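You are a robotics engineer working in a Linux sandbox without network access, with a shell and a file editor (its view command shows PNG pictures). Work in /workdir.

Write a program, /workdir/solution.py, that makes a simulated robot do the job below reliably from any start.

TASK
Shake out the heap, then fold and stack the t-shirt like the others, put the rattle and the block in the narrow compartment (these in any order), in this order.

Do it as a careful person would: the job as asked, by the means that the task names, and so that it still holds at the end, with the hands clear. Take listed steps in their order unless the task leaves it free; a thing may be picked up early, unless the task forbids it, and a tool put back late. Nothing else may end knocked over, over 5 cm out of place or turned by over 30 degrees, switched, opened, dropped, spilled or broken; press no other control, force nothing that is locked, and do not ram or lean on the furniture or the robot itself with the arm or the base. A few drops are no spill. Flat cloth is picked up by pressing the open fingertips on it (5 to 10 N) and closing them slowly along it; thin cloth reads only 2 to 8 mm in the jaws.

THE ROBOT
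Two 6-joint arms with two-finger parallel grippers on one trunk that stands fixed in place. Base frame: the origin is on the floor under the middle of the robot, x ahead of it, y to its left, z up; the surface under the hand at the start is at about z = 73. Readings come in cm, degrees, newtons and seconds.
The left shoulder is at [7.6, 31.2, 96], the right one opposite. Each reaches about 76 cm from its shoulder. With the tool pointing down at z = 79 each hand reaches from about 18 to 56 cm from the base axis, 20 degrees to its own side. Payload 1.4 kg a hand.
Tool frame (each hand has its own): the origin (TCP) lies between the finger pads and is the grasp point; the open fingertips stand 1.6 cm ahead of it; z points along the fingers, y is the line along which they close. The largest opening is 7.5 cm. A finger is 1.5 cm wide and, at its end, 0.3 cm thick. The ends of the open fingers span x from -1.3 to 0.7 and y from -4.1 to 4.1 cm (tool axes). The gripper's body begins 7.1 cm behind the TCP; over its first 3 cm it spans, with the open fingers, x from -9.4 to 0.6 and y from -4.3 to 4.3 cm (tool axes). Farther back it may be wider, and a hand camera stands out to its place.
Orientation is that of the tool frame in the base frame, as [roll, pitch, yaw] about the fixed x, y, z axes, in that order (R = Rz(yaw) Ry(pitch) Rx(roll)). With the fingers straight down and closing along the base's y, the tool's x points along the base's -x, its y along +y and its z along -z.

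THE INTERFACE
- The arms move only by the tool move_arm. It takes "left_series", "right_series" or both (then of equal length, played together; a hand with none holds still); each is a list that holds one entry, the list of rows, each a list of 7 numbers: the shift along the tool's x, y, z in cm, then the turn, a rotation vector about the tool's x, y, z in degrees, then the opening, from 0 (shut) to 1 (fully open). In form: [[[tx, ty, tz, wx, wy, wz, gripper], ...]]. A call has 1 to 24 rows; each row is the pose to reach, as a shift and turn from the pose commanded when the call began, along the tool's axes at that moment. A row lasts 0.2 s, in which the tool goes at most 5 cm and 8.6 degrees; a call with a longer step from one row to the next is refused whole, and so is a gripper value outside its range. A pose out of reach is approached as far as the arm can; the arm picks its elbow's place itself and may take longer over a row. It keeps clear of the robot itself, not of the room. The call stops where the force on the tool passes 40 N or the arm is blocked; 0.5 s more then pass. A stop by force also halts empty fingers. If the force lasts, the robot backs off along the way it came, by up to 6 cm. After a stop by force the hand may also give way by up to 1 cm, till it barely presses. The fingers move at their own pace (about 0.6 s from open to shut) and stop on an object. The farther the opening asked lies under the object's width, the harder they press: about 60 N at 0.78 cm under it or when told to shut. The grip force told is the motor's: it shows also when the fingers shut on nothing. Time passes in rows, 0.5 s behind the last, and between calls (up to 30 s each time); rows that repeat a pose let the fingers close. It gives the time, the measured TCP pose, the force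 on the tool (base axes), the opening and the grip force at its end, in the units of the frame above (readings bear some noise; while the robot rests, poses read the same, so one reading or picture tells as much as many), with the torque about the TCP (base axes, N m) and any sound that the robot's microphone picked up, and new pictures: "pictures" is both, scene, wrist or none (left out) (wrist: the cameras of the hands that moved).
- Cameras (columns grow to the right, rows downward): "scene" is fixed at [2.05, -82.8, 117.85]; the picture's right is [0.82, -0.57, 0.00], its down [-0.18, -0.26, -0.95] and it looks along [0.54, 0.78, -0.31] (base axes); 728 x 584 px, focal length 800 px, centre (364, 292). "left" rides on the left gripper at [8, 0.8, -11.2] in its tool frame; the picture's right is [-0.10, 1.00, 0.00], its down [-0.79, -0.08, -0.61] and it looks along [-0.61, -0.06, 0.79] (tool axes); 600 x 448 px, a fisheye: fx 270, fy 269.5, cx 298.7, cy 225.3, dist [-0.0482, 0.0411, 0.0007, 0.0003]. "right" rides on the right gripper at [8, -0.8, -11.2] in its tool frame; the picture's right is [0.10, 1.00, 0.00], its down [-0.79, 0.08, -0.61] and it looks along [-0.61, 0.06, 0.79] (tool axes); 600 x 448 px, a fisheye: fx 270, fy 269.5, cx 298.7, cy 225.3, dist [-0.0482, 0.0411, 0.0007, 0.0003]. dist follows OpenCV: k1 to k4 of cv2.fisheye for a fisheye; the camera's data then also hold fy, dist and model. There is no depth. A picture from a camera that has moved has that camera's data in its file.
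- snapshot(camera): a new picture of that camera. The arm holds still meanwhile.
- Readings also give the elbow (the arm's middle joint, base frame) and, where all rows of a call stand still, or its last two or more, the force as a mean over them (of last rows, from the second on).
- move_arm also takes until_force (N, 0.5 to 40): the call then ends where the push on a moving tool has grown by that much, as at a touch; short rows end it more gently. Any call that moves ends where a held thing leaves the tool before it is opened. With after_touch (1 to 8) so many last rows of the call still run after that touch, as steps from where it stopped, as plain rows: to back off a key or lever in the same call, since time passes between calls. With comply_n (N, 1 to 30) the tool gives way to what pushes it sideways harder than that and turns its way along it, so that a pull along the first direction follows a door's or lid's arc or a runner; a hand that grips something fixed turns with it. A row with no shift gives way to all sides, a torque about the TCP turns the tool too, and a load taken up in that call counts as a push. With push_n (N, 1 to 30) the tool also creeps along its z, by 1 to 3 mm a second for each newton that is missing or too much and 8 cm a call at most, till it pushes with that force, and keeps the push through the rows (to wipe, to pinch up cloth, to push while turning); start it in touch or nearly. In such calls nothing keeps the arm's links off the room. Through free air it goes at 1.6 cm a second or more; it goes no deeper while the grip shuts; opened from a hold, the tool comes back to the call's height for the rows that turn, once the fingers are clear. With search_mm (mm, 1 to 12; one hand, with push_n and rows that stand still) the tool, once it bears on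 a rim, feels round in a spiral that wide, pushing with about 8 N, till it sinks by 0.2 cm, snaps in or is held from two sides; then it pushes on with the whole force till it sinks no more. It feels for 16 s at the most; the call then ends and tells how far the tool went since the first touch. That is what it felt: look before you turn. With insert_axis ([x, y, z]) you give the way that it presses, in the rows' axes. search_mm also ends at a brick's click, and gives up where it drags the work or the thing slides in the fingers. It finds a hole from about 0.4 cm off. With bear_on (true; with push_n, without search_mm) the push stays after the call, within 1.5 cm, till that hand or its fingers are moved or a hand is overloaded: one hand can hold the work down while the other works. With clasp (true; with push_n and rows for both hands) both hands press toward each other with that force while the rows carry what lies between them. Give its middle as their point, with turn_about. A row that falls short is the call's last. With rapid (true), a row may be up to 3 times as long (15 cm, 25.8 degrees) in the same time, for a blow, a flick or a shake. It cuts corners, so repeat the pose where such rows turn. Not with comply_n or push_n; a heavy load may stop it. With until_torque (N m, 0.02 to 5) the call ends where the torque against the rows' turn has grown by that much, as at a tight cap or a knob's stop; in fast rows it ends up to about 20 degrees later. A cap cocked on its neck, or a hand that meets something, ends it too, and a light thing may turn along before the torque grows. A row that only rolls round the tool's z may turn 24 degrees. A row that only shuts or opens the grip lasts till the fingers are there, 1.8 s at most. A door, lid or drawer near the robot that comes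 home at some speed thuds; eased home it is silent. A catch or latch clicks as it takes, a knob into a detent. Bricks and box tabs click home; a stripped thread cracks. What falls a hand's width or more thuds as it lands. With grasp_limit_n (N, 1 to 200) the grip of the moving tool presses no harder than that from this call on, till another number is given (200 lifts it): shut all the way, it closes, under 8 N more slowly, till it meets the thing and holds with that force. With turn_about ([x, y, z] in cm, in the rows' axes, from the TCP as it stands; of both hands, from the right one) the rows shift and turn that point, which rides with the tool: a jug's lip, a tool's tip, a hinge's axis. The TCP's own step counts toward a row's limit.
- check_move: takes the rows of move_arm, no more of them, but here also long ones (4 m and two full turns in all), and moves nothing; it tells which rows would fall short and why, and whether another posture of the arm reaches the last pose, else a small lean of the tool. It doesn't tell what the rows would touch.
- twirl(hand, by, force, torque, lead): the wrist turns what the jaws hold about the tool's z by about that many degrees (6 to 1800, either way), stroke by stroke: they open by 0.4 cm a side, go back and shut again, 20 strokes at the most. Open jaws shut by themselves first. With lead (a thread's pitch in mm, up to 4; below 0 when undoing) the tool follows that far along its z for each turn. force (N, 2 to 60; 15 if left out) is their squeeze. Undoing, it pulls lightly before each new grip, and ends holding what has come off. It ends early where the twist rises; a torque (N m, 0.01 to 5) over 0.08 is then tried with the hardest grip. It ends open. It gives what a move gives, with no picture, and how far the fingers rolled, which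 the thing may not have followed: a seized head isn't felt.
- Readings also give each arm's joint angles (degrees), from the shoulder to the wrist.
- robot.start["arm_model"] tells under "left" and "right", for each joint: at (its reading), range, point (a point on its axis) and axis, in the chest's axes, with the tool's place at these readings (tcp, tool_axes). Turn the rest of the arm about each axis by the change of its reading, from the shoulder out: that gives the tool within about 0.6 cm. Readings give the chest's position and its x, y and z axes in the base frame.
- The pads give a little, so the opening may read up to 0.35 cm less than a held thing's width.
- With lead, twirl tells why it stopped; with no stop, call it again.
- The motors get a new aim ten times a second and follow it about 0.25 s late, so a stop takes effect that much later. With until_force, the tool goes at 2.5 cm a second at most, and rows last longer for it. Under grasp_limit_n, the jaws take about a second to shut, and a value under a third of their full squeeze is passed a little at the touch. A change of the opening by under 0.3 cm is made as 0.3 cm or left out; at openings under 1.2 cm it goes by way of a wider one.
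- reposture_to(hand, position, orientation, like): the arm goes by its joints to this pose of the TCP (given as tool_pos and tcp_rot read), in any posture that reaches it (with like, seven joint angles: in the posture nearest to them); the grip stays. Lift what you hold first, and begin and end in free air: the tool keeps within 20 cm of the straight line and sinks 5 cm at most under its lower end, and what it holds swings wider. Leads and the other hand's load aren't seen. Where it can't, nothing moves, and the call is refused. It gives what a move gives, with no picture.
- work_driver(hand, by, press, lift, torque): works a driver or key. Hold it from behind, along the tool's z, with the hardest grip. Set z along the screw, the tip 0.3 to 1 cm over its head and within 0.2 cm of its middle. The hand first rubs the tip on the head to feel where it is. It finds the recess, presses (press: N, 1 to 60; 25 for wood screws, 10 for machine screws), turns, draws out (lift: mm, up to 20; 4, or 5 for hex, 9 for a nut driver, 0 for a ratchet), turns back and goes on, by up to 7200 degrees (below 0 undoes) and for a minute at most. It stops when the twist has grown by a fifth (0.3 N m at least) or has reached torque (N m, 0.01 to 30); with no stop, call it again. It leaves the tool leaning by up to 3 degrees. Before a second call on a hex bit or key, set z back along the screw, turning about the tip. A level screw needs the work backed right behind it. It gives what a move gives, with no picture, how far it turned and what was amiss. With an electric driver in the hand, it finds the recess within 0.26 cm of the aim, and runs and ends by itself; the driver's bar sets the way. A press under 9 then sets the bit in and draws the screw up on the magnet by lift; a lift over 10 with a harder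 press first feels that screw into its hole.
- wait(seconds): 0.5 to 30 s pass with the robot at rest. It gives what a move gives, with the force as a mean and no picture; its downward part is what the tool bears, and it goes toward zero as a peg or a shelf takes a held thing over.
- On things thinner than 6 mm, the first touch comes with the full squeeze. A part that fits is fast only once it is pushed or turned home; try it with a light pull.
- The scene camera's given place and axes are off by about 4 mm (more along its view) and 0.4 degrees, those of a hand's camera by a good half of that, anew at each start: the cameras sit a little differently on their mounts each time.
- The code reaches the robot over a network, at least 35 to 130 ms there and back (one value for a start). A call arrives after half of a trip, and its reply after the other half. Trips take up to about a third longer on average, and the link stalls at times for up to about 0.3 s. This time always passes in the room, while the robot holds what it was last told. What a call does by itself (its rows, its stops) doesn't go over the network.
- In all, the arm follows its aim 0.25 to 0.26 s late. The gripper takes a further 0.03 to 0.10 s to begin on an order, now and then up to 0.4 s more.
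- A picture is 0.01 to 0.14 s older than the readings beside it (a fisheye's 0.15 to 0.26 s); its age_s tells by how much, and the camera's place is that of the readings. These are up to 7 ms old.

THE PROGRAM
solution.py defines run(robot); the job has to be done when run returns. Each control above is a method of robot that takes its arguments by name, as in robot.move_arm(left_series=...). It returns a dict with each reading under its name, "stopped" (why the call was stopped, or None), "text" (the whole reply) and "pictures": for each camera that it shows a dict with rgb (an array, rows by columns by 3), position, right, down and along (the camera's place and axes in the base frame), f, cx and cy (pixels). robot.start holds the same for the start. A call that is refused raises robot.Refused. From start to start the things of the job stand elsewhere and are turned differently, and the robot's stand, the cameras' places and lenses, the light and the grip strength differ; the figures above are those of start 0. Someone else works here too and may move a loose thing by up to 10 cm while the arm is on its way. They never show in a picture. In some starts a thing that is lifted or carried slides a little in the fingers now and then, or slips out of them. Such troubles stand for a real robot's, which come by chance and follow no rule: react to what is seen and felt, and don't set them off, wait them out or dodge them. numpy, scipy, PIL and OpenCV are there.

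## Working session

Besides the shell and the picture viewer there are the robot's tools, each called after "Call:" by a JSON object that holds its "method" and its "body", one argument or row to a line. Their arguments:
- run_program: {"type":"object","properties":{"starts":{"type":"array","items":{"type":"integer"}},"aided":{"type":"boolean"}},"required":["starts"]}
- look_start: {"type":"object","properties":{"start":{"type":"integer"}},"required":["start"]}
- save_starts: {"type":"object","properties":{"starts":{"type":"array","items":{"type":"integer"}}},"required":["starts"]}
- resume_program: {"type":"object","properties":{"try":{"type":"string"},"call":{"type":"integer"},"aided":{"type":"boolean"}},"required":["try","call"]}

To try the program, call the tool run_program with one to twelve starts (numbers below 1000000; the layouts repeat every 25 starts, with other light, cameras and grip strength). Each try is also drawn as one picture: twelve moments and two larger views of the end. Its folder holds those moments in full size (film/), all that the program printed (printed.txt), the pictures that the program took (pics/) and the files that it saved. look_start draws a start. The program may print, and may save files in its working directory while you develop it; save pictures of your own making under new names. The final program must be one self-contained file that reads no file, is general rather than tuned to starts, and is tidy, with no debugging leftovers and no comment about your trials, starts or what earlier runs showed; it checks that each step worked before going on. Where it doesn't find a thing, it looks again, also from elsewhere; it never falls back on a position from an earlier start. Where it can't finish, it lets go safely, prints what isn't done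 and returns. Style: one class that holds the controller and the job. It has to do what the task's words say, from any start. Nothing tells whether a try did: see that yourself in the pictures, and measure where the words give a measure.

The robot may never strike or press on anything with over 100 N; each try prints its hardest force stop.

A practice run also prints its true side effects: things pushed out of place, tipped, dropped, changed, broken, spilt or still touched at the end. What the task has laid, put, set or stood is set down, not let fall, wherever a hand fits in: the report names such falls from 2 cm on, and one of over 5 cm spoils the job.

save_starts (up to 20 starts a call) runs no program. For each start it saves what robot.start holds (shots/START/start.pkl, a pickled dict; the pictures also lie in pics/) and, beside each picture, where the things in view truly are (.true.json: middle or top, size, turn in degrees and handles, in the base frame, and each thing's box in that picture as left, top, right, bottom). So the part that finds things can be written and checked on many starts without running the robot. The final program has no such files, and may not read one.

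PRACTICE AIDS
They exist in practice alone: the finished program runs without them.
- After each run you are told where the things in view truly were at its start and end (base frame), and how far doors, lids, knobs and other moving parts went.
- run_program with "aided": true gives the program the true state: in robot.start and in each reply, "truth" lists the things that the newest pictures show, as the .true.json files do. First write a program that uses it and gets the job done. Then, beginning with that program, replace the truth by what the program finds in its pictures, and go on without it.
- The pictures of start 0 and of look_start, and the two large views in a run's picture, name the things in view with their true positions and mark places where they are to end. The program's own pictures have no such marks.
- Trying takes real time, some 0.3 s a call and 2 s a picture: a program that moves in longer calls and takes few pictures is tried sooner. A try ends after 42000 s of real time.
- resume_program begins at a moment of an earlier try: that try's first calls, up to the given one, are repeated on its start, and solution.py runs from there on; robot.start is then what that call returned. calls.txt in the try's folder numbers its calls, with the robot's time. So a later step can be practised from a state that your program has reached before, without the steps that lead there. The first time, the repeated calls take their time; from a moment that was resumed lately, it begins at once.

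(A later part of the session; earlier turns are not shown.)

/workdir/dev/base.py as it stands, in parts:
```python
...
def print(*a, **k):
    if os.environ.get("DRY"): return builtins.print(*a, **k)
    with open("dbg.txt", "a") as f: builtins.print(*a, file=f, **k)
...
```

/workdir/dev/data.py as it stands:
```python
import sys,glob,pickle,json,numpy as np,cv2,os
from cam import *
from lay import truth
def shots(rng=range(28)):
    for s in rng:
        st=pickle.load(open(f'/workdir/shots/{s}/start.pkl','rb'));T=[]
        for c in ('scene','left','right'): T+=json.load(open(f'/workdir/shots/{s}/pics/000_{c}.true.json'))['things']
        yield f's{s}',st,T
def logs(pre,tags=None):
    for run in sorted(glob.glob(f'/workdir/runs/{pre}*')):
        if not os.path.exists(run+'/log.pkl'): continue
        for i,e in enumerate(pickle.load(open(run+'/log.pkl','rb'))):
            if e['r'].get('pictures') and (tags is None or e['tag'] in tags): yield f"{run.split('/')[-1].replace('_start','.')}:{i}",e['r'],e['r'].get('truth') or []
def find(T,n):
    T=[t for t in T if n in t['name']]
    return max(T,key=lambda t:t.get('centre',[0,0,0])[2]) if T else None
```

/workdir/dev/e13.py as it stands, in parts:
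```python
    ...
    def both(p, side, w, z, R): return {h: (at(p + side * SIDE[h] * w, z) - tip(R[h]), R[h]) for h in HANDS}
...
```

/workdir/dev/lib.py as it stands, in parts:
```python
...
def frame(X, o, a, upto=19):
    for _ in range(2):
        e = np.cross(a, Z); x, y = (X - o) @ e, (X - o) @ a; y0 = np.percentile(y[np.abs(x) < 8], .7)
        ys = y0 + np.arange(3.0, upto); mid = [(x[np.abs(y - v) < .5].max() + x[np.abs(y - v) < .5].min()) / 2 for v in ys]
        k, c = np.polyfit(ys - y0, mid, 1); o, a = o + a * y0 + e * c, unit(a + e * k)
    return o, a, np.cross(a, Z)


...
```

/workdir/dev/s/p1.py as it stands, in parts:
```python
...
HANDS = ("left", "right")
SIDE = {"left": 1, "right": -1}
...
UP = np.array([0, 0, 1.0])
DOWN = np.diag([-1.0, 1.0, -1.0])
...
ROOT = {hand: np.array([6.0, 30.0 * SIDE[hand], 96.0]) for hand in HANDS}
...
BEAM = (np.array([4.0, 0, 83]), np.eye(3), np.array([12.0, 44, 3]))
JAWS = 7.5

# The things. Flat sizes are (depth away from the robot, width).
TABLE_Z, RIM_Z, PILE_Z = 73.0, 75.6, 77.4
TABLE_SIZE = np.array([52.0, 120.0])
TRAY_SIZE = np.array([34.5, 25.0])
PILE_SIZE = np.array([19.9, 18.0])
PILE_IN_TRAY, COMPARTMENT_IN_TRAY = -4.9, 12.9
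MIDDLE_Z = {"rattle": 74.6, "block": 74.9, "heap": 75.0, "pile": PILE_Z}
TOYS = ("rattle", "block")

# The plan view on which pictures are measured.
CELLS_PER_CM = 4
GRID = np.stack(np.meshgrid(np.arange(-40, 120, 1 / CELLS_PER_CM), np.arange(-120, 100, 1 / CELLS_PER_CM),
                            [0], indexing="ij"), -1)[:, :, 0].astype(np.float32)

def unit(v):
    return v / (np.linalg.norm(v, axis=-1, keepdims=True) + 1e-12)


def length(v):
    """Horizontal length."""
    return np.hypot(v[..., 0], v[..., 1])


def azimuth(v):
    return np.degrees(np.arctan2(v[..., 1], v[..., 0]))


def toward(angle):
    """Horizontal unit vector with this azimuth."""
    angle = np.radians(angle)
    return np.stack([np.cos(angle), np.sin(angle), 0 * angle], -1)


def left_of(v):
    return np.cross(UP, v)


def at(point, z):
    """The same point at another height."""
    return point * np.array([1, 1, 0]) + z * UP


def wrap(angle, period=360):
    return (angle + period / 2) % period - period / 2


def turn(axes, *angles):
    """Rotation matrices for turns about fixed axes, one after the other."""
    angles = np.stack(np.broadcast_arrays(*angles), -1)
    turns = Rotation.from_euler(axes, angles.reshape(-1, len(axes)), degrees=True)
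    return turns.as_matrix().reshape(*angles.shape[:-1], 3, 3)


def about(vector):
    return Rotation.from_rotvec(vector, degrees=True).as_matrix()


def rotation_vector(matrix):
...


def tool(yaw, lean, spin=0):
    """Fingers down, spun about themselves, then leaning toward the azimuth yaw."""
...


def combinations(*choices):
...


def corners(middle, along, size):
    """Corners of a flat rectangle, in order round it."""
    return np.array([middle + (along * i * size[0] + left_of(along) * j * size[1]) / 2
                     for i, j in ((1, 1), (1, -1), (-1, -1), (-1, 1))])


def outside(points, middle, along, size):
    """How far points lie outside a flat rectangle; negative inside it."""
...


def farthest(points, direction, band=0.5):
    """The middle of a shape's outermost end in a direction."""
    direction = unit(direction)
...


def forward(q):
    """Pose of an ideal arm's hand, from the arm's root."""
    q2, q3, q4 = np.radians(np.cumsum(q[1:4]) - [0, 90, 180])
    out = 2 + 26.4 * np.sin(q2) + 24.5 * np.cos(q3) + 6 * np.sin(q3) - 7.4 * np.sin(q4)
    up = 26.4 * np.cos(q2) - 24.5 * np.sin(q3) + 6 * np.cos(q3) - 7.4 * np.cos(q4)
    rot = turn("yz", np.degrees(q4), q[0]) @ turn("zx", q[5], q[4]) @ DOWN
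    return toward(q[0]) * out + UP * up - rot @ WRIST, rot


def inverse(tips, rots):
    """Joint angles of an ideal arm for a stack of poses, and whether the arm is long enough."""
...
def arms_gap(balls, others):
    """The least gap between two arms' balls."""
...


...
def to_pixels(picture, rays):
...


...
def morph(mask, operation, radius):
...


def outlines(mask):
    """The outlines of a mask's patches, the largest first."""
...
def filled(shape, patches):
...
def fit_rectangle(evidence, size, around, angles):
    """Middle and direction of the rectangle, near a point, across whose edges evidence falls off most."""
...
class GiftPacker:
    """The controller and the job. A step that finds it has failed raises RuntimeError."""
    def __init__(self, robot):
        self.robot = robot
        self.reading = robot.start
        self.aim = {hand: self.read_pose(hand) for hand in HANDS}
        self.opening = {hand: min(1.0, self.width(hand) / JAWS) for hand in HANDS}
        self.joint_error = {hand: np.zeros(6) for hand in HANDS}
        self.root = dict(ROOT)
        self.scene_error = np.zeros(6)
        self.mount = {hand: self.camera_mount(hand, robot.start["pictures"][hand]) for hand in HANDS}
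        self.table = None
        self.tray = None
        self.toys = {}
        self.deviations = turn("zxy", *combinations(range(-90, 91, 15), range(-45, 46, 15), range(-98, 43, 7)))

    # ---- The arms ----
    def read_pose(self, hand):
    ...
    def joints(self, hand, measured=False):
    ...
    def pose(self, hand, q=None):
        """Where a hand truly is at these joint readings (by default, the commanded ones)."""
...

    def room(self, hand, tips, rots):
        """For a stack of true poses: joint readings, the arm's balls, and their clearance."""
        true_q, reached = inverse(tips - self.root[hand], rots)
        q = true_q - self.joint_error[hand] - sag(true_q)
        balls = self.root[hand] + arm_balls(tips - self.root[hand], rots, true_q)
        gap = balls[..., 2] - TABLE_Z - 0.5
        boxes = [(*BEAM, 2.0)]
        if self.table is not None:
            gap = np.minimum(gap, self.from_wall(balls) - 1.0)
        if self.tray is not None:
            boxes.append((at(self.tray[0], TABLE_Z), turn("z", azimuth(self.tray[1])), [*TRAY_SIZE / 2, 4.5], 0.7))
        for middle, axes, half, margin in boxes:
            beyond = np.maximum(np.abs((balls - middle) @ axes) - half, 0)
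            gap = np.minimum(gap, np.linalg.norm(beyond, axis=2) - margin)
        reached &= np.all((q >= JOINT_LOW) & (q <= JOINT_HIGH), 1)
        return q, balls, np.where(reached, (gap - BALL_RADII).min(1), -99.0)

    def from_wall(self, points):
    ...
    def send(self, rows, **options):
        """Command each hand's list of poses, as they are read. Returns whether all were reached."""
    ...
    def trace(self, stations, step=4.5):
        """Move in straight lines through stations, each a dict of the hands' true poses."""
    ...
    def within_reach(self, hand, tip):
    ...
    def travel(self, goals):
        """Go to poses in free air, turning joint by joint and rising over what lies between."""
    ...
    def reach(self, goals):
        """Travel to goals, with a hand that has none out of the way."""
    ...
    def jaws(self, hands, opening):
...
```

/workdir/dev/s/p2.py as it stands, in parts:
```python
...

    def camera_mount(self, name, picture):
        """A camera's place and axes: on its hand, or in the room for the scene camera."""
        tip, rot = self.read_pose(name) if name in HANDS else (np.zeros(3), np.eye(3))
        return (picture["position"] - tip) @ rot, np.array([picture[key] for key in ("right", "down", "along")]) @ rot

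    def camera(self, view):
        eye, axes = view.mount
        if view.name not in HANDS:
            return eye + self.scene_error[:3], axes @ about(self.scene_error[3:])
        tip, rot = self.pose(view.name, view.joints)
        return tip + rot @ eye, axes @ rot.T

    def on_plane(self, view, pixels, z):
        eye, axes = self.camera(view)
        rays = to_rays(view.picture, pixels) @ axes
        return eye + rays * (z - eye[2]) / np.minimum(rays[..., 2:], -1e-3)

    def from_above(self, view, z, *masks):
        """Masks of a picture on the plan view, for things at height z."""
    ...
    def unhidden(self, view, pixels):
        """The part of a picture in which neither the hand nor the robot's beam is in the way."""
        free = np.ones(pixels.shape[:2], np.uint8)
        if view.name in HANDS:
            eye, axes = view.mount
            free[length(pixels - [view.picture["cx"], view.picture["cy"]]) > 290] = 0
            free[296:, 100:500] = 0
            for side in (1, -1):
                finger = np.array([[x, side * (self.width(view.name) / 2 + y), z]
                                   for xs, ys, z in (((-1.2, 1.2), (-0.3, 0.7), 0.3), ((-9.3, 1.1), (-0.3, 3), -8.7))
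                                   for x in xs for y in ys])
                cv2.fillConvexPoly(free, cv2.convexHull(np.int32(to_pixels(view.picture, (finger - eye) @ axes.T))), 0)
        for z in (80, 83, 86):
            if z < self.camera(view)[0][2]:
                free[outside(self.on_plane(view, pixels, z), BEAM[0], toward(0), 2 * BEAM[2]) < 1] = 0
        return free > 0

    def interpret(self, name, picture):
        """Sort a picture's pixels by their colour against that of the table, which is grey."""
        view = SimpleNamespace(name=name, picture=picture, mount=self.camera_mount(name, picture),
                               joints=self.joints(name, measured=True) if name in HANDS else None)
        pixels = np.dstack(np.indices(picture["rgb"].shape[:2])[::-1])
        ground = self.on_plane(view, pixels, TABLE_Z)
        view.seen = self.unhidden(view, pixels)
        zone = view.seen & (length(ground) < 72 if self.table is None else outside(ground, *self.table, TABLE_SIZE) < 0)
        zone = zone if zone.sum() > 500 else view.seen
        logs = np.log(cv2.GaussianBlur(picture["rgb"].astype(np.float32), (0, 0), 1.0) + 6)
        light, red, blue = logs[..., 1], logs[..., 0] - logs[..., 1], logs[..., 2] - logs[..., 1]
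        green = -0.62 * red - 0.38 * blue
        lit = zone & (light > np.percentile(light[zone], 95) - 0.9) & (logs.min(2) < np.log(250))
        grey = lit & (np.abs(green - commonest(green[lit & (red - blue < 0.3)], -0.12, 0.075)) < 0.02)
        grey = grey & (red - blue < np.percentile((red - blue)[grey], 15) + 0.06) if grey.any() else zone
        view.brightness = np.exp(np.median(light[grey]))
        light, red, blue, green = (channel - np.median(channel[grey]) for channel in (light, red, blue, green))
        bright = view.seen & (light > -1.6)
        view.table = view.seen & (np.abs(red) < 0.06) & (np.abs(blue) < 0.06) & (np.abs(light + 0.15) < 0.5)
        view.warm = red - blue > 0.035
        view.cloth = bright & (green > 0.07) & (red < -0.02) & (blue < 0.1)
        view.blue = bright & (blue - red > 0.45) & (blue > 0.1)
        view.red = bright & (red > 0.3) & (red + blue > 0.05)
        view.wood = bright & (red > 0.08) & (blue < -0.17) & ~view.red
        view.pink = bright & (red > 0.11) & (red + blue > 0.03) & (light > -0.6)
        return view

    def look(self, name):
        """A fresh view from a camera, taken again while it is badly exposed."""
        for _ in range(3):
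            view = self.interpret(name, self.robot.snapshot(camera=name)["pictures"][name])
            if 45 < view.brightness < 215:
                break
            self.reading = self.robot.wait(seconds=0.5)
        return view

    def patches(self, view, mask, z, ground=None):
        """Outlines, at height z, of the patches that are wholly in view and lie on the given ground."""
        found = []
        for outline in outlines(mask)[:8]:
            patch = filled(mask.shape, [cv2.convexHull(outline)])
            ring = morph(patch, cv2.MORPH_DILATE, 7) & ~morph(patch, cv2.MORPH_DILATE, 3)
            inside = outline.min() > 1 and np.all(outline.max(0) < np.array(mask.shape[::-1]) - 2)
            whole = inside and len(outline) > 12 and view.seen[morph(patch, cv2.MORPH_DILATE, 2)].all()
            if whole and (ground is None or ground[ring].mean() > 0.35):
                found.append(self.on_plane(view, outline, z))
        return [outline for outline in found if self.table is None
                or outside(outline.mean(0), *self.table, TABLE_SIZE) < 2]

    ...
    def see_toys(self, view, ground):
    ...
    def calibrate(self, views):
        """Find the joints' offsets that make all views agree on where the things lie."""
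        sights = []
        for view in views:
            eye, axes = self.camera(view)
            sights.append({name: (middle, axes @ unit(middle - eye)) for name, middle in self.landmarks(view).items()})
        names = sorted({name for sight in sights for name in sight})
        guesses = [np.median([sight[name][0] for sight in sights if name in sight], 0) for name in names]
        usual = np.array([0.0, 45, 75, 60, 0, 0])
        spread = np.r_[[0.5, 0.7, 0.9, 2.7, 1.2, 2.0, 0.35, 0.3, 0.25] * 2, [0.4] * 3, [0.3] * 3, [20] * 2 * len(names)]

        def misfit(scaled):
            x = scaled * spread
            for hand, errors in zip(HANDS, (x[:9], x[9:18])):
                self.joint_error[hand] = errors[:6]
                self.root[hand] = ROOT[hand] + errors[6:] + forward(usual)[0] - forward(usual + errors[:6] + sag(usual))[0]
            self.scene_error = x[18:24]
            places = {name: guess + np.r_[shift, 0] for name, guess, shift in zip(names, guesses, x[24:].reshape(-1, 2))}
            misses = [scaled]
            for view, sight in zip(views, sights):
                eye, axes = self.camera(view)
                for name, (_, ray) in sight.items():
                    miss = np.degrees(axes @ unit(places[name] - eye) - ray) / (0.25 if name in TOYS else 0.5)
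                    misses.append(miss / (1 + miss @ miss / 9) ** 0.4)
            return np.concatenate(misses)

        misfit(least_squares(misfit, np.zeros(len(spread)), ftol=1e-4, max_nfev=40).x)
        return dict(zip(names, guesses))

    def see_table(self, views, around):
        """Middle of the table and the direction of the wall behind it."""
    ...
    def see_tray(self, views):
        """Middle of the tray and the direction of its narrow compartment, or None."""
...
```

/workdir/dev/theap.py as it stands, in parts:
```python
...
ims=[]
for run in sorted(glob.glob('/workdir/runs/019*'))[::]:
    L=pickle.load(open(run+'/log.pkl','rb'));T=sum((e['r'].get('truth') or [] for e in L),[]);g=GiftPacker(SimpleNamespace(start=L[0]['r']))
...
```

View /tmp/v.png

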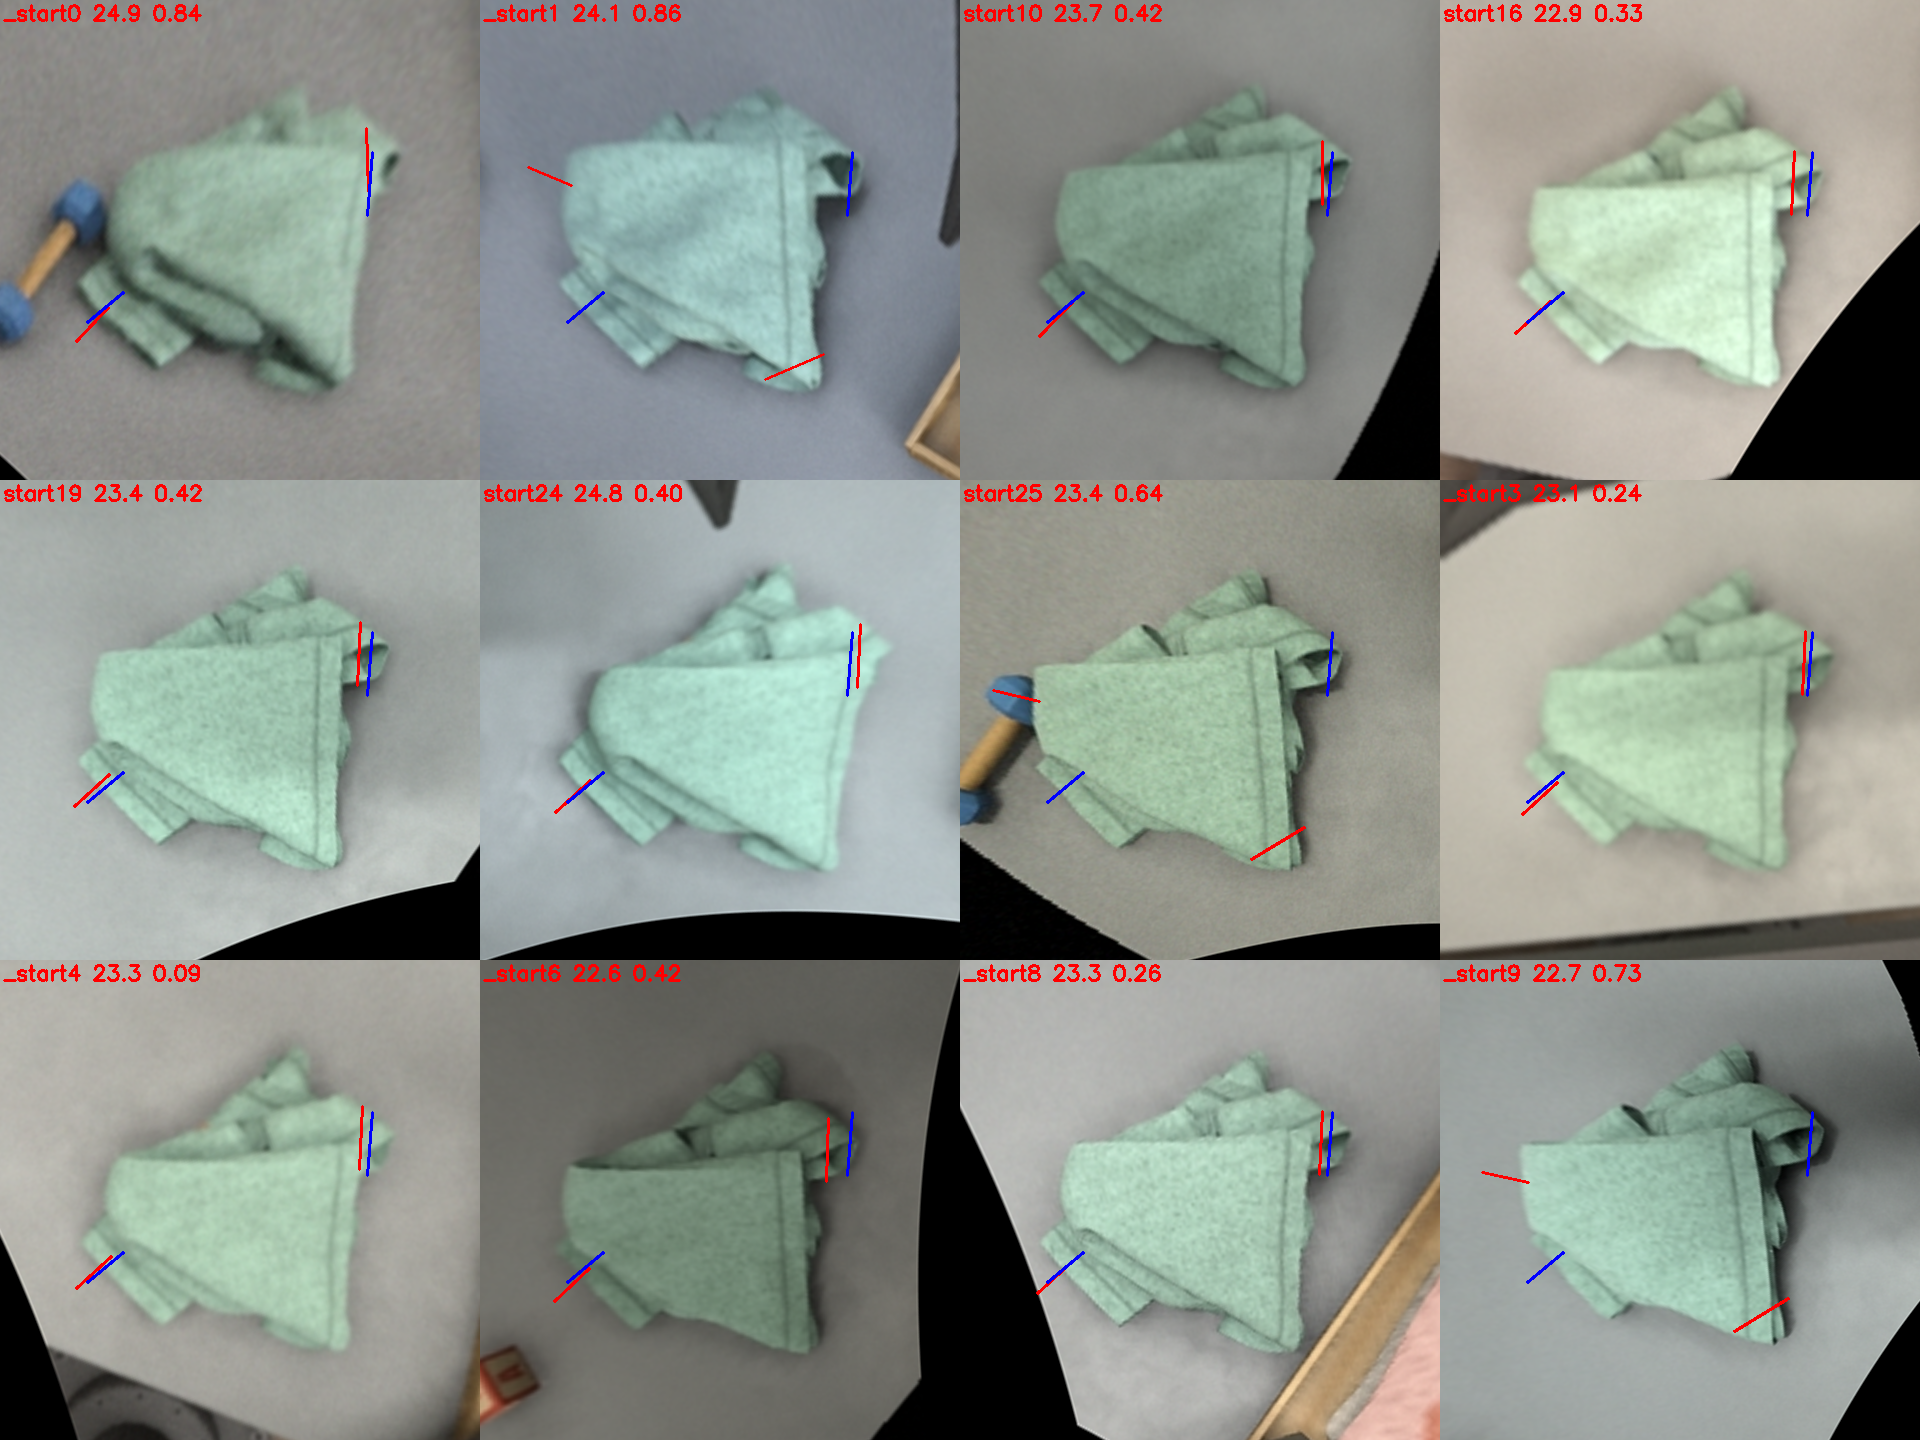

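```bash
cd /workdir/dev; cat > ttip.py <<'E'
import sys,time,pickle,glob,numpy as np
src=open('s/p1.py').read()+open('s/p2.py').read()
src=src.replace("        usual = np.array([0.0, 45","        if TR: guesses=[np.array(TR[n]) if n in TR else g for n,g in zip(names,guesses)]\n        usual = np.array([0.0, 45").replace("[20] * 2 * len(names)]","[.01 if n in TR else 20 for n in names for _ in 'xy']]")
exec(src)
from data import find
np.set_printoptions(precision=2,suppress=True,linewidth=200,legacy='1.25')
C={'3':([1,2,3],0),'3s':([1,2,3],1),'4':([1,2,3,4],0),'4s':([1,2,3,4],1),'6':(range(1,7),0),'6s':(range(1,7),1),'9s':(range(1,10),1)};E={k:[] for k in C}
for run in sorted(glob.glob('/workdir/runs/019*')):
    L=pickle.load(open(run+'/log.pkl','rb'));T=sum((e['r'].get('truth') or [] for e in L),[]);g=GiftPacker(SimpleNamespace(start=L[0]['r']))
    def get(i,c): g.reading=L[i]['r'];return g.interpret(c,L[i]['r']['pictures'][c])
    V={i:[get(i,h) for h in HANDS] for i in range(1,16)};S=[get(1,'scene')]
    Q=[(h,inverse(r*toward(-35*SIDE[h])-23*UP,tool(-y*SIDE[h],l)[None])[0][0]) for h in HANDS for r,y,l in ((40,0,10),(50,80,40),(62,40,40),(35,70,30))]
    TR={n:find(T,n)['centre'] for n in TOYS};g.calibrate(sum(V.values(),[])+S);P=np.array([g.pose(h,q)[0] for h,q in Q]);TR={}
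    for k,(u,s) in C.items():
        g=GiftPacker(SimpleNamespace(start=L[0]['r']));W=sum((V[i] for i in u),[])+S[:s];g.calibrate(W);g.calibrate(W);E[k]+=list(np.array([g.pose(h,q)[0] for h,q in Q])-P)
for k,e in E.items(): e=np.array(e);print(k,'mean',e.mean(0),'sd',e.std(0),'max',np.abs(e).max(0))
E
python ttip.py
```

```text
3 mean [ 0.04 -0.06  0.02] sd [0.26 0.26 0.14] max [0.71 0.71 0.4 ]
3s mean [ 0.04 -0.08  0.03] sd [0.28 0.25 0.15] max [0.71 0.63 0.46]
4 mean [ 0.02 -0.05  0.04] sd [0.22 0.26 0.14] max [0.51 0.71 0.39]
4s mean [ 0.03 -0.07  0.05] sd [0.22 0.25 0.15] max [0.46 0.66 0.44]
6 mean [ 0.02 -0.02  0.03] sd [0.17 0.21 0.12] max [0.43 0.54 0.42]
6s mean [ 0.03 -0.04  0.03] sd [0.18 0.2  0.12] max [0.46 0.48 0.45]
9s mean [ 0.03 -0.05  0.01] sd [0.17 0.17 0.12] max [0.43 0.53 0.39]
```

```bash
cd /workdir/dev; python - <<'E'
p=open('s/p1.py').read()
p=p.replace("        self.scene_error = np.zeros(6)\n","")
p=p.replace("self.mount = {hand: self.camera_mount(hand, robot.start[\"pictures\"][hand]) for hand in HANDS}","self.mount = {hand: self.camera_mount(hand) for hand in HANDS}")
p=p.replace("        self.toys = {}\n","        self.toys = {}\n        self.stacked = False\n")
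p=p.replace('''            boxes.append((at(self.tray[0], TABLE_Z), turn("z", azimuth(self.tray[1])), [*TRAY_SIZE / 2, 4.5], 0.7))
''','''            axes = turn("z", azimuth(self.tray[1]))
            boxes += [(spot(self.tray, 0, 0), axes, [*TRAY_SIZE / 2, 3.5], 0.7),
                      (spot(self.tray, 0, PILE_IN_TRAY), axes, [*PILE_SIZE / 2, 4.5 + 3.5 * self.stacked], 0.7)]
        boxes += [(middle, turn("z", azimuth(along)), TOY_SIZE[name] / 2, 0.7) for name, (middle, along) in self.toys.items()]
''')
p=p.replace('TOYS = ("rattle", "block")\n','''TOYS = ("rattle", "block")
TOY_SIZE = {"rattle": np.array([11.4, 3.8, 3.3]), "block": np.array([3.8, 3.8, 3.8])}
TOY_IN_COMPARTMENT = {"rattle": 3.9, "block": -6.4}
HALF_SHIRT = np.array([(0, 0), (7, 0), (14.6, 0), (14.6, 8), (14.6, 16), (20, 22.8), (22, 30.3), (13, 35), (4.8, 38.5)])
SHIRT = np.vstack([HALF_SHIRT, HALF_SHIRT[::-1] * [-1, 1]])
''')
p=p.replace('''def corners(''','''def spot(frame, right, ahead, z=TABLE_Z):
    """A point given in a flat frame, which is a pair of origin and direction ahead."""
    origin, along = frame
    return at(origin + np.asarray(ahead)[..., None] * along - np.asarray(right)[..., None] * left_of(along), z)


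def within(frame, points):
    """How far points lie to the right and ahead in a flat frame."""
    origin, along = frame
    return (origin - points) @ left_of(along), (points - origin) @ along


def ring(middle, radius):
    return middle + radius * toward(np.arange(0, 360, 45))


def corners(''')
p+='''
    def settle(self, tips):
        """Make up for the soft joints, so that the fingertips rest where they should."""
        self.trace([{hand: (self.pose(hand)[0] + np.clip(tip - self.measured(hand), -1.2, 1.2), self.pose(hand)[1])
                     for hand, tip in tips.items()}])

    def crowding(self, hand, points, rots):
        """For each rotation, a cost that rises with a twisted wrist and with lack of room at the points."""
        rooms = [self.room(hand, point, rots) for point in points]
        return 0.1 * np.abs(rooms[0][0][:, 5]) - 100 * np.minimum(np.min([gap for _, _, gap in rooms], 0), 0)

    def choose(self, options):
        """Given each hand's (points, rotations, costs), the best rotations with the arms apart, and their cost."""
        costs, rots, balls = [], [], []
        for hand, (points, candidates, cost) in options.items():
            cost = cost + self.crowding(hand, points, candidates)
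            best = np.argsort(cost)[np.unique(np.geomspace(1, max(1, np.sum(cost < 400)), 200).astype(int)) - 1]
            costs.append(cost[best])
            rots.append(candidates[best])
            balls.append([self.room(hand, point, candidates[best])[1] for point in points])
        total = costs[0]
        if len(options) == 2:
            gap = np.min([arms_gap(mine[:, None], other) for mine, other in zip(*balls)], 0)
            total = costs[0][:, None] + costs[1] + 30 * np.maximum(4 - gap, 0)
        chosen = np.unravel_index(total.argmin(), total.shape)
        return {hand: candidates[i] for hand, candidates, i in zip(options, rots, chosen)}, total.min()

    def bent(self, hand, points, rot, hinge):
        """Options for a hand that holds cloth: near a rotation, turning about the hinge rather than twisting it."""
        heading = turn("z", azimuth(points[0] - ROOT[hand]))
        turns = heading @ self.deviations @ heading.T
        twist = np.degrees(np.arccos(np.clip(turns @ hinge @ hinge, -1, 1)))
        return points, turns @ rot, twist ** 2 / 50 + 0.3 * np.linalg.norm(rotation_vector(turns), axis=1)

    @staticmethod
    def level(point, closing, slack, lean):
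        """Options for a hand whose jaws are to close level, about along the azimuth closing."""
        side, off, leans = combinations((90, -90), range(-slack, slack + 1, 5), range(-30, 43, 4))
        cost = 0.5 * np.abs(leans - lean) + 60 * (off / slack) ** 2
        return [point, point + 7 * UP], tool(closing + side + off, leans), cost

'''
p=p.replace('''    def room(self, hand, tips, rots):''','''    def measured(self, hand):
        return self.pose(hand, self.joints(hand, measured=True))[0]

    def room(self, hand, tips, rots):''')
open('s/p1.py','w').write(p)

p=open('s/p2.py').read()
a=p.index('    def camera_mount');b=p.index('    def on_plane')
p=p[:a]+'''    def camera_mount(self, hand):
        """The place and axes of a hand's camera, in tool axes."""
        picture, (tip, rot) = self.reading["pictures"][hand], self.read_pose(hand)
        return (picture["position"] - tip) @ rot, np.array([picture[key] for key in ("right", "down", "along")]) @ rot

    def camera(self, view):
        (eye, axes), (tip, rot) = self.mount[view.hand], self.pose(view.hand, view.joints)
        return tip + rot @ eye, axes @ rot.T

'''+p[b:]
a=p.index('        if view.name in HANDS:');b=p.index('        for z in (80, 83, 86)')
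blk=p[a:b].split('\n')[1:]
p=p[:a]+'\n'.join(l[4:] for l in blk).replace('view.mount','self.mount[view.hand]').replace('view.name','view.hand')+p[b:]
a=p.index('    def interpret');b=p.index('        pixels = np.dstack')
p=p[:a]+'''    def interpret(self, hand, picture):
        """Sort a picture's pixels by their colour against that of the table, which is grey."""
        view = SimpleNamespace(hand=hand, picture=picture, joints=self.joints(hand, measured=True))
'''+p[b:]
a=p.index('    def look(');b=p.index('    def patches')
p=p[:a]+'''    def look(self, hands):
        """Fresh views from resting hands, taken again while one is badly exposed."""
        for _ in range(3):
            self.send({hand: [self.aim[hand]] for hand in hands}, pictures="wrist")
            views = [self.interpret(hand, self.reading["pictures"][hand]) for hand in hands]
            if all(45 < view.brightness < 215 for view in views):
                break
        return views

    def viewpoint(self, hand, points):
        """The cost and pose of a hand's steepest and closest free view of the points."""
        picture, (eye, axes) = self.robot.start["pictures"][hand], self.mount[hand]
        middle = (points.max(0) + points.min(0)) / 2
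        heading = azimuth(middle - ROOT[hand])
        back, height, roll, spin = combinations(range(-16, 57, 8), range(20, 57, 4), range(-24, 25, 12), range(-120, 121, 15))
        eyes = middle - back[:, None] * toward(heading) + height[:, None] * UP
        rots = turn("z", heading) @ turn("xzy", roll, spin, -np.degrees(np.arctan2(back, height))) @ DOWN @ turn("y", 16)
        tips = eyes - rots @ eye
        _, balls, gap = self.room(hand, tips, rots)
        blocked = (gap < 1) | (self.from_wall(tips) < 4) | (tips[:, 2] < 88)
        x, y = (to_pixels(picture, (points - eyes[:, None]) @ rots @ axes.T) - [picture["cx"], picture["cy"]]).T
        spare = np.min([y + 220, 285 - np.hypot(x, y), np.minimum(10 + 0.7 * np.abs(x), 70) - y], (0, 1))
        cost = (np.maximum(18 - spare, 0) + 30 * np.abs(back) / height + 0.3 * height
                + 0.1 * np.abs(roll) + 0.04 * np.abs(spin) + 1e3 * blocked)
        return cost.min(), (tips[cost.argmin()], rots[cost.argmin()])

    def view_of(self, points, hands=HANDS):
        options = {hand: self.viewpoint(hand, points) for hand in hands}
        hand = min(hands, key=lambda hand: options[hand][0])
        self.opening[hand] = 0.0
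        self.reach({hand: options[hand][1]})
        return self.look([hand])[0]

    def survey(self, sweep=0):
        """Views over all that lies before the robot; another sweep looks from other places."""
        views = []
        self.opening = dict.fromkeys(HANDS, 0.0)
        for stop in (((10, 20), (35, 25)), ((-15, 30), (-5, 25)), ((-40, 25), (-35, 5))):
            self.travel({hand: (ROOT[hand] + 23 * toward(heading - 12 * sweep) + (12 - 4 * sweep) * UP,
                                tool(heading - 12 * sweep, lean, 25 * sweep)) for hand, (heading, lean) in zip(HANDS, stop)})
            views += self.look(HANDS)
        return views

'''+p[b:]
p=p.replace("[0.4] * 3, [0.3] * 3, ","").replace("            self.scene_error = x[18:24]\n","").replace("x[24:]","x[18:]")
p+='''    def see_cloth(self, view, z):
        """The points of the plan view that the shirt covers, taking its edges to lie at height z."""
        mask = morph(self.from_above(view, z, view.cloth)[0] & (outside(GRID, *self.table, TABLE_SIZE) < 2), cv2.MORPH_OPEN, 1)
        parts = outlines(mask)
        points = GRID[filled(mask.shape, [part for part in parts if cv2.contourArea(part) > 0.15 * cv2.contourArea(parts[0])])]
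        if len(points) < 120 * CELLS_PER_CM ** 2:
            raise RuntimeError("the shirt is not in view")
        return points.astype(float)

    def see_pile(self, view):
        """Middle and direction of the pile's top shirt."""
        expected = spot(self.tray, 0, PILE_IN_TRAY), self.tray[1]
        pink, seen = self.from_above(view, PILE_Z, view.pink, view.seen)
        evidence = (2.0 * pink - seen) * (outside(GRID, *expected, PILE_SIZE) < 6)
        if np.count_nonzero(evidence > 0) < 150 * CELLS_PER_CM ** 2:
            return expected
        return fit_rectangle(evidence, PILE_SIZE - 1, expected[0], azimuth(expected[1]) + np.arange(-8, 9, 2))

    def note_toys(self, views):
        """Remember where the toys lie on the table, each from the steepest view of it."""
        sights = [(length(toy[0] - self.camera(view)[0]), name, toy)
                  for view in views for name, toy in self.see_toys(view, view.table).items()]
        self.toys.update({name: toy for _, name, toy in sorted(sights, key=lambda sight: -sight[0])})

    def take_stock(self):
        """Calibrate the arms and find the table, the tray and the toys. Returns where the heap lies."""
        views = []
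        for sweep in (0, 1, -1):
            views += self.survey(sweep)
            things = self.calibrate(views)
            if "heap" in things:
                self.table = self.see_table(views, things["heap"])
                self.tray = self.see_tray(views)
                self.note_toys(views)
            if self.tray is not None and len(self.toys) == len(TOYS):
                break
        if self.tray is None:
            raise RuntimeError("the heap or the tray was not found")
        views.append(self.view_of(corners(*self.tray, TRAY_SIZE + 6) + RIM_Z * UP, ["right"]))
        views += [self.view_of(ring(things["heap"], 16), [hand]) for hand in HANDS[::-1]]
        heap = self.calibrate(views)["heap"]
        self.table = self.see_table(views, heap)
        self.tray = self.see_tray(views) or self.tray
        self.note_toys(views)
        return heap

'''
open('s/p2.py','w').write(p)
E
cat > s/p3.py <<'E'
    # ---- Planning ----

    @staticmethod
    def spare_reach(hand, points, closing=None, limit=74.0):
        """How much farther or nearer points could lie: for carrying, or for a pinch that closes along a direction."""
        out = at(points - ROOT[hand], 0)
        if closing is not None:
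            limit = 52 + 15.5 * np.minimum(np.abs((unit(out) * left_of(closing)).sum(-1)) + 0.2, 1)
        return np.min([limit - length(out), length(out) - 19, outside(points, *BEAM_OUTLINE) - 7], 0)

    def plan_tray(self, bundle):
        """Where the tray has to stand for both hands to reach its pile, and how strained that is."""
        shifts = np.stack(combinations(np.arange(-24, 45, 1.5), np.arange(-24, 49, 1.5), [0]), 1)
        tray = self.tray[0] + shifts, self.tray[1]
        rim = corners(*tray, TRAY_SIZE)
        margins = [self.spare_reach(hand, spot(tray, -6.2 * SIDE[hand], PILE_IN_TRAY + ahead), limit=limit)
                   for hand in HANDS for ahead, limit in ((11.5, 74.5), (-5, 72))]
        margins += [58 - length(spot(tray, TOY_IN_COMPARTMENT["rattle"], COMPARTMENT_IN_TRAY) - ROOT["right"]),
                    outside(spot(tray, 0, PILE_IN_TRAY), *BEAM_OUTLINE) - 14,
                    5 - outside(rim, *self.table, TABLE_SIZE).max(0), self.from_wall(rim).min(0),
                    outside(rim, *bundle, PILE_SIZE).min(0) - 2.5,
                    outside(corners(*bundle, PILE_SIZE)[:, None], *tray, TRAY_SIZE).min(0) - 2.5]
        cost = strain(margins) + 0.01 * length(shifts)
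        return cost.min(), (tray[0][cost.argmin()], tray[1])

    def plan_shirt(self):
        """Where to lay the shirt: the middle of its hem and the direction of its collar."""
        right, ahead, angle = combinations(np.arange(-36, 25, 1.5), np.arange(-8, 7, 1.0), range(110, 261, 5))
        along = toward(angle)
        shirt = spot(self.table, right, ahead, 0) - 19 * along, along
        edge = spot(shirt, *SHIRT.T[..., None])
        margins = [1.5 - outside(edge, *self.table, TABLE_SIZE).max(0), self.from_wall(edge).min(0) - 2.5,
                   outside(edge, *self.tray, TRAY_SIZE).min(0) - 3, outside(edge, *BEAM_OUTLINE).min(0) - 3,
                   self.spare_reach("left", spot(shirt, 3, 6), limit=70),
                   self.spare_reach("right", spot(shirt, 16, 30), limit=71)]
        for hand in HANDS:
            side = SIDE[hand]
            margins += [self.spare_reach(hand, spot(shirt, 23 * side, 0), limit=77),
                        self.from_wall(spot(shirt, 23 * side, 0)) - 1,
                        self.spare_reach(hand, spot(shirt, 23 * side, 26), limit=70),
                        outside(spot(shirt, 23 * side, 22), *self.tray, TRAY_SIZE) - 3,
                        self.spare_reach(hand, spot(shirt, 6 * side, 3.3), limit=70.5)]
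            margins += [self.spare_reach(hand, spot(shirt, 6 * side, y), along) for y in (19, 36)]
            margins += [np.max([self.spare_reach(either, spot(shirt, x * side, y), left_of(along)) for either in HANDS], 0)
                        for x, y in ((21, 27), (14, 4.5))]
        cost = strain(margins) + 0.004 * np.abs(angle - 180)
        best = np.argsort(cost)[:60]
        cost = cost[best] + [self.plan_tray((shirt[0][i] + 9.5 * along[i], along[i]))[0] for i in best]
        return shirt[0][best[cost.argmin()]], along[best[cost.argmin()]]

    # ---- The shirt ----

    def press(self, goals):
        """Come down on the table from above, till the fingertips press with a few newtons."""
        self.reach({hand: (at(tip, TABLE_Z + 7.5), rot) for hand, (tip, rot) in goals.items()})
        self.lower(goals)

    def lower(self, goals):
        rows = {}
        for hand, (tip, rot) in goals.items():
            out = at(tip - ROOT[hand], 0)
            beyond = min(2.7, 0.047 * length(out)) * (UP + 0.6 * unit(out))
            tips = at(tip, TABLE_Z + 0.2) + np.r_[np.outer([4, 1.8, 0.9, 0.4, 0], UP), -np.outer([0.25, 0.7, 1], beyond)]
            readings = self.room(hand, tips, np.array([rot] * len(tips)))[0]
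            rows[hand] = [(ROOT[hand] + tip, rot) for tip, rot in map(forward, readings)]
        self.send(rows)

    def pinch(self, grips, opening, lean):
        """Pinch cloth. A hand's grip is (point for the inner fingertip, inward direction, closing azimuth, slack)."""
        half = opening * JAWS / 2
        rots, cost = self.choose({hand: self.level(at(point - inward * half / 2, TABLE_Z + 0.2), closing, slack, lean)
                                  for hand, (point, inward, closing, slack) in grips.items()})
        if cost > NO_ROOM:
            raise RuntimeError("the shirt is out of reach")
        goals = {hand: (point - rots[hand][:, 1] * (rots[hand][:, 1] @ inward) * half, rots[hand])
                 for hand, (point, inward, _, _) in grips.items()}
        self.opening.update(dict.fromkeys(grips, opening))
        self.press(goals)
        empty = list(grips)
        for again in range(3):
            if again:
                self.jaws(empty, opening)
                goals.update({hand: (goals[hand][0] + 0.8 * grips[hand][1], rots[hand]) for hand in empty})
                self.trace([{hand: (at(goals[hand][0], TABLE_Z + 5), rots[hand]) for hand in empty}])
                self.lower({hand: goals[hand] for hand in empty})
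            self.jaws(empty, 0.0)
            empty = [hand for hand in grips if self.width(hand) < 0.08]
            if not empty:
                return {hand: (at(tip, TABLE_Z + 0.5), rot) for hand, (tip, rot) in goals.items()}
        raise RuntimeError("the cloth could not be pinched")

    def release(self, ways, opening):
        """Open the jaws and draw each hand out of the cloth, along its way and then up."""
        self.jaws(ways, opening)
        self.trace([{hand: (self.pose(hand)[0] + way + unit(way) * more + rise * UP, self.pose(hand)[1])
                     for hand, way in ways.items()} for more, rise in ((0, 0.8), (2, 3.5), (2, 10))], 3)

    def turn_over(self, held, targets, height, tilt):
        """Carry pinched cloth in an arc to its targets. Returns the direction in which it went."""
        way = unit(at(sum(targets[hand] - held[hand][0] for hand in held), 0))
        self.trace([{hand: (tip + (targets[hand] - tip) * (1 - np.cos(t)) / 2 + height * np.sin(t) * UP,
                            about(left_of(way) * tilt * t / np.pi) @ rot) for hand, (tip, rot) in held.items()}
                    for t in np.linspace(0, np.pi, 9)[1:]], 2.8)
        return way

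    def heap_grips(self, heap):
        """Grips on the two tips that stick out farthest from the heap toward either hand."""
        cloth = self.see_cloth(self.view_of(ring(at(heap, 75), 16)), 74)
        angles = np.arange(-60, 61, 2)
        ways = toward(azimuth(self.table[1]) + 108 + angles)
        way = ways[np.argmax(np.ptp(cloth @ ways.T, axis=0) - (angles / 35) ** 2)]
        left, right = farthest(cloth, way), farthest(cloth, -way)
        way = unit(left - right)
        cuff = cloth[length(cloth - left - 1.7 * left_of(way)) < 3].mean(0) - 0.5 * way
        inward = -toward(azimuth(way) + 22)
        return {"left": (cuff, inward, azimuth(inward), 90), "right": (right + 2.1 * way, 0.3 * way, azimuth(way) + 67, 45)}

    def pick_heap(self, heap):
        """Take the heap by both sleeves, after passing the left one over if the left hand can't reach it."""
        for _ in range(3):
            grips = self.heap_grips(heap)
            cuff, inward, _, _ = grips["left"]
            if length(cuff - ROOT["left"]) < 65:
                break
            tip, rot = self.pinch({"right": grips["left"]}, 0.45, 10)["right"]
            pull = unit(unit(at(ROOT["left"] - cuff, 0)) - 0.5 * inward) * (length(cuff - ROOT["left"]) - 59)
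            self.trace([{"right": (tip + pull * t + 1.2 * UP, rot)} for t in (0.2, 1)], 2.5)
            self.release({"right": 1.5 * unit(pull)}, 0.4)
            heap = heap + pull / 2
        return self.pinch(grips, 0.55, 15)

    def shake_out(self, held, shirt):
        """Hold the shirt up by its sleeves, shake it, and lay it down from the hem to the shoulders."""
        span, middle = held["left"][0] - held["right"][0], (held["left"][0] + held["right"][0]) / 2
        across = -left_of(shirt[1])
        swivel = wrap(azimuth(across) - azimuth(span))
        rots = {hand: tool(azimuth(rot[:, 1]) - 98 + swivel, 10) for hand, (_, rot) in held.items()}

        def station(half, ahead, z, *more):
            tips = {hand: spot(shirt, half * SIDE[hand], ahead, z) for hand in HANDS}
            tips = {hand: self.within_reach(hand, tip) for hand, tip in tips.items()}
            best, _ = self.choose({hand: self.bent(hand, [tips[hand] + shift for shift in (0, *more)], rots[hand], across)
                                   for hand in HANDS})
            return {hand: (tips[hand], best[hand]) for hand in HANDS}

        rise = [{hand: (at(middle + (spot(shirt, 0, 21) - middle) * t, z) + SIDE[hand] * half * toward(azimuth(span) + swivel * t),
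                        turn("z", swivel * t) @ held[hand][1]) for hand in HANDS}
                for t, z, half in ((0, 84, length(span) / 2), (0.3, 97, max(13.5, length(span) / 2)), (0.7, 105, 16))]
        self.trace(rise + [station(19, 21, 109), station(23, 21, 109, 4 * shirt[1], -4 * shirt[1])])
        half = length(self.measured("left") - self.measured("right")) / 2
        self.send({hand: [(self.aim[hand][0] + k * shirt[1], self.aim[hand][1]) for k in (4, -4, 4, -4, 0)]
                   for hand in HANDS}, rapid=True)
        self.trace([station(half, *place) for place in ((-1.5, 101), (3, 90.7), (17, 77), (26, 74))], 3.5)
        if min(map(self.width, HANDS)) < 0.05:
            raise RuntimeError("a sleeve slipped out of the fingers")
        self.jaws(HANDS, 0.5)
        self.trace([{hand: (self.pose(hand)[0] + out * SIDE[hand] * across + rise * UP, self.pose(hand)[1]) for hand in HANDS}
                    for out, rise in ((1.5, 2.6), (2, 11))])

    def see_shirt(self, shirt, z=73.5):
        return self.see_cloth(self.view_of(spot(shirt, *SHIRT.T)), z)

    @staticmethod
    def align(cloth, shirt, body):
        """The shirt's frame, corrected by its hem and by the first cm of its sides."""
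        for _ in range(2):
            x, y = within(shirt, cloth)
            hem = np.percentile(y[np.abs(x - np.median(x)) < 8], 0.7)
            levels = [level for level in range(3, body) if np.any(np.abs(y - hem - level) < 0.5)]
            middles = [np.percentile(x[np.abs(y - hem - level) < 0.5], [0, 100]).mean() for level in levels]
            slope, offset = np.polyfit(levels, middles, 1)
            shirt = spot(shirt, offset, hem, 0), unit(shirt[1] - left_of(shirt[1]) * np.clip(slope, -0.2, 0.2))
        return shirt

    def brush(self, shirt, strokes, z):
        """Hold the shirt down near its hem with the left hand and stroke it flat with the right."""
        yaw, lean = combinations(range(-120, 121, 10), range(18, 47, 4))
        cost = 0.3 * np.abs(yaw) + np.abs(lean - 42)
        anchor, first = spot(shirt, 3, 5.5, TABLE_Z + 0.2), spot(shirt, *strokes[0][0], z)
        rots, _ = self.choose({hand: ([point, point + 6 * UP], tool(azimuth(shirt[1]) + 100 * SIDE[hand] + yaw, lean), cost)
                               for hand, point in zip(HANDS, (anchor, first))})
        self.opening = dict.fromkeys(HANDS, 0.0)
        self.reach({"left": (anchor + 6 * UP, rots["left"]), "right": (first + 6 * UP, rots["right"])})
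        self.lower({"left": (anchor, rots["left"])})
        for start, end in strokes:
            stations = [{"right": (spot(shirt, *place, z + rise), rots["right"])}
                        for place, rise in ((start, 5), (start, 0.8), (start, 0), (end, 0), (end, 6))]
            self.trace(stations[:2], 3.5)
            self.trace(stations[2:], 2.5)
        self.shift(["left"], 9 * UP)

    def smooth(self, shirt):
        """Stroke the laid shirt till it lies open. Returns its frame and its points."""
        cloth = self.see_shirt(shirt)
        for z in (74.1, 73.7, 73.4):
            shirt = self.align(cloth, shirt, 10)
            self.brush(shirt, [((-2.8, 10), (-5, 39)), ((-2, 15), (21, 33.5))], z)
            cloth = self.see_shirt(shirt)
            shirt = self.align(cloth, shirt, 19)
            x, y = within(shirt, cloth)
            if y.max() > 36:
                return shirt, cloth
        raise RuntimeError("the shirt does not lie open")

    def fold_edge(self, point, inward, target, opening, height):
        """Fold an edge of the shirt over, with the hand that gets at it best."""
        grip = point, inward, azimuth(inward), 30

        def effort(hand):
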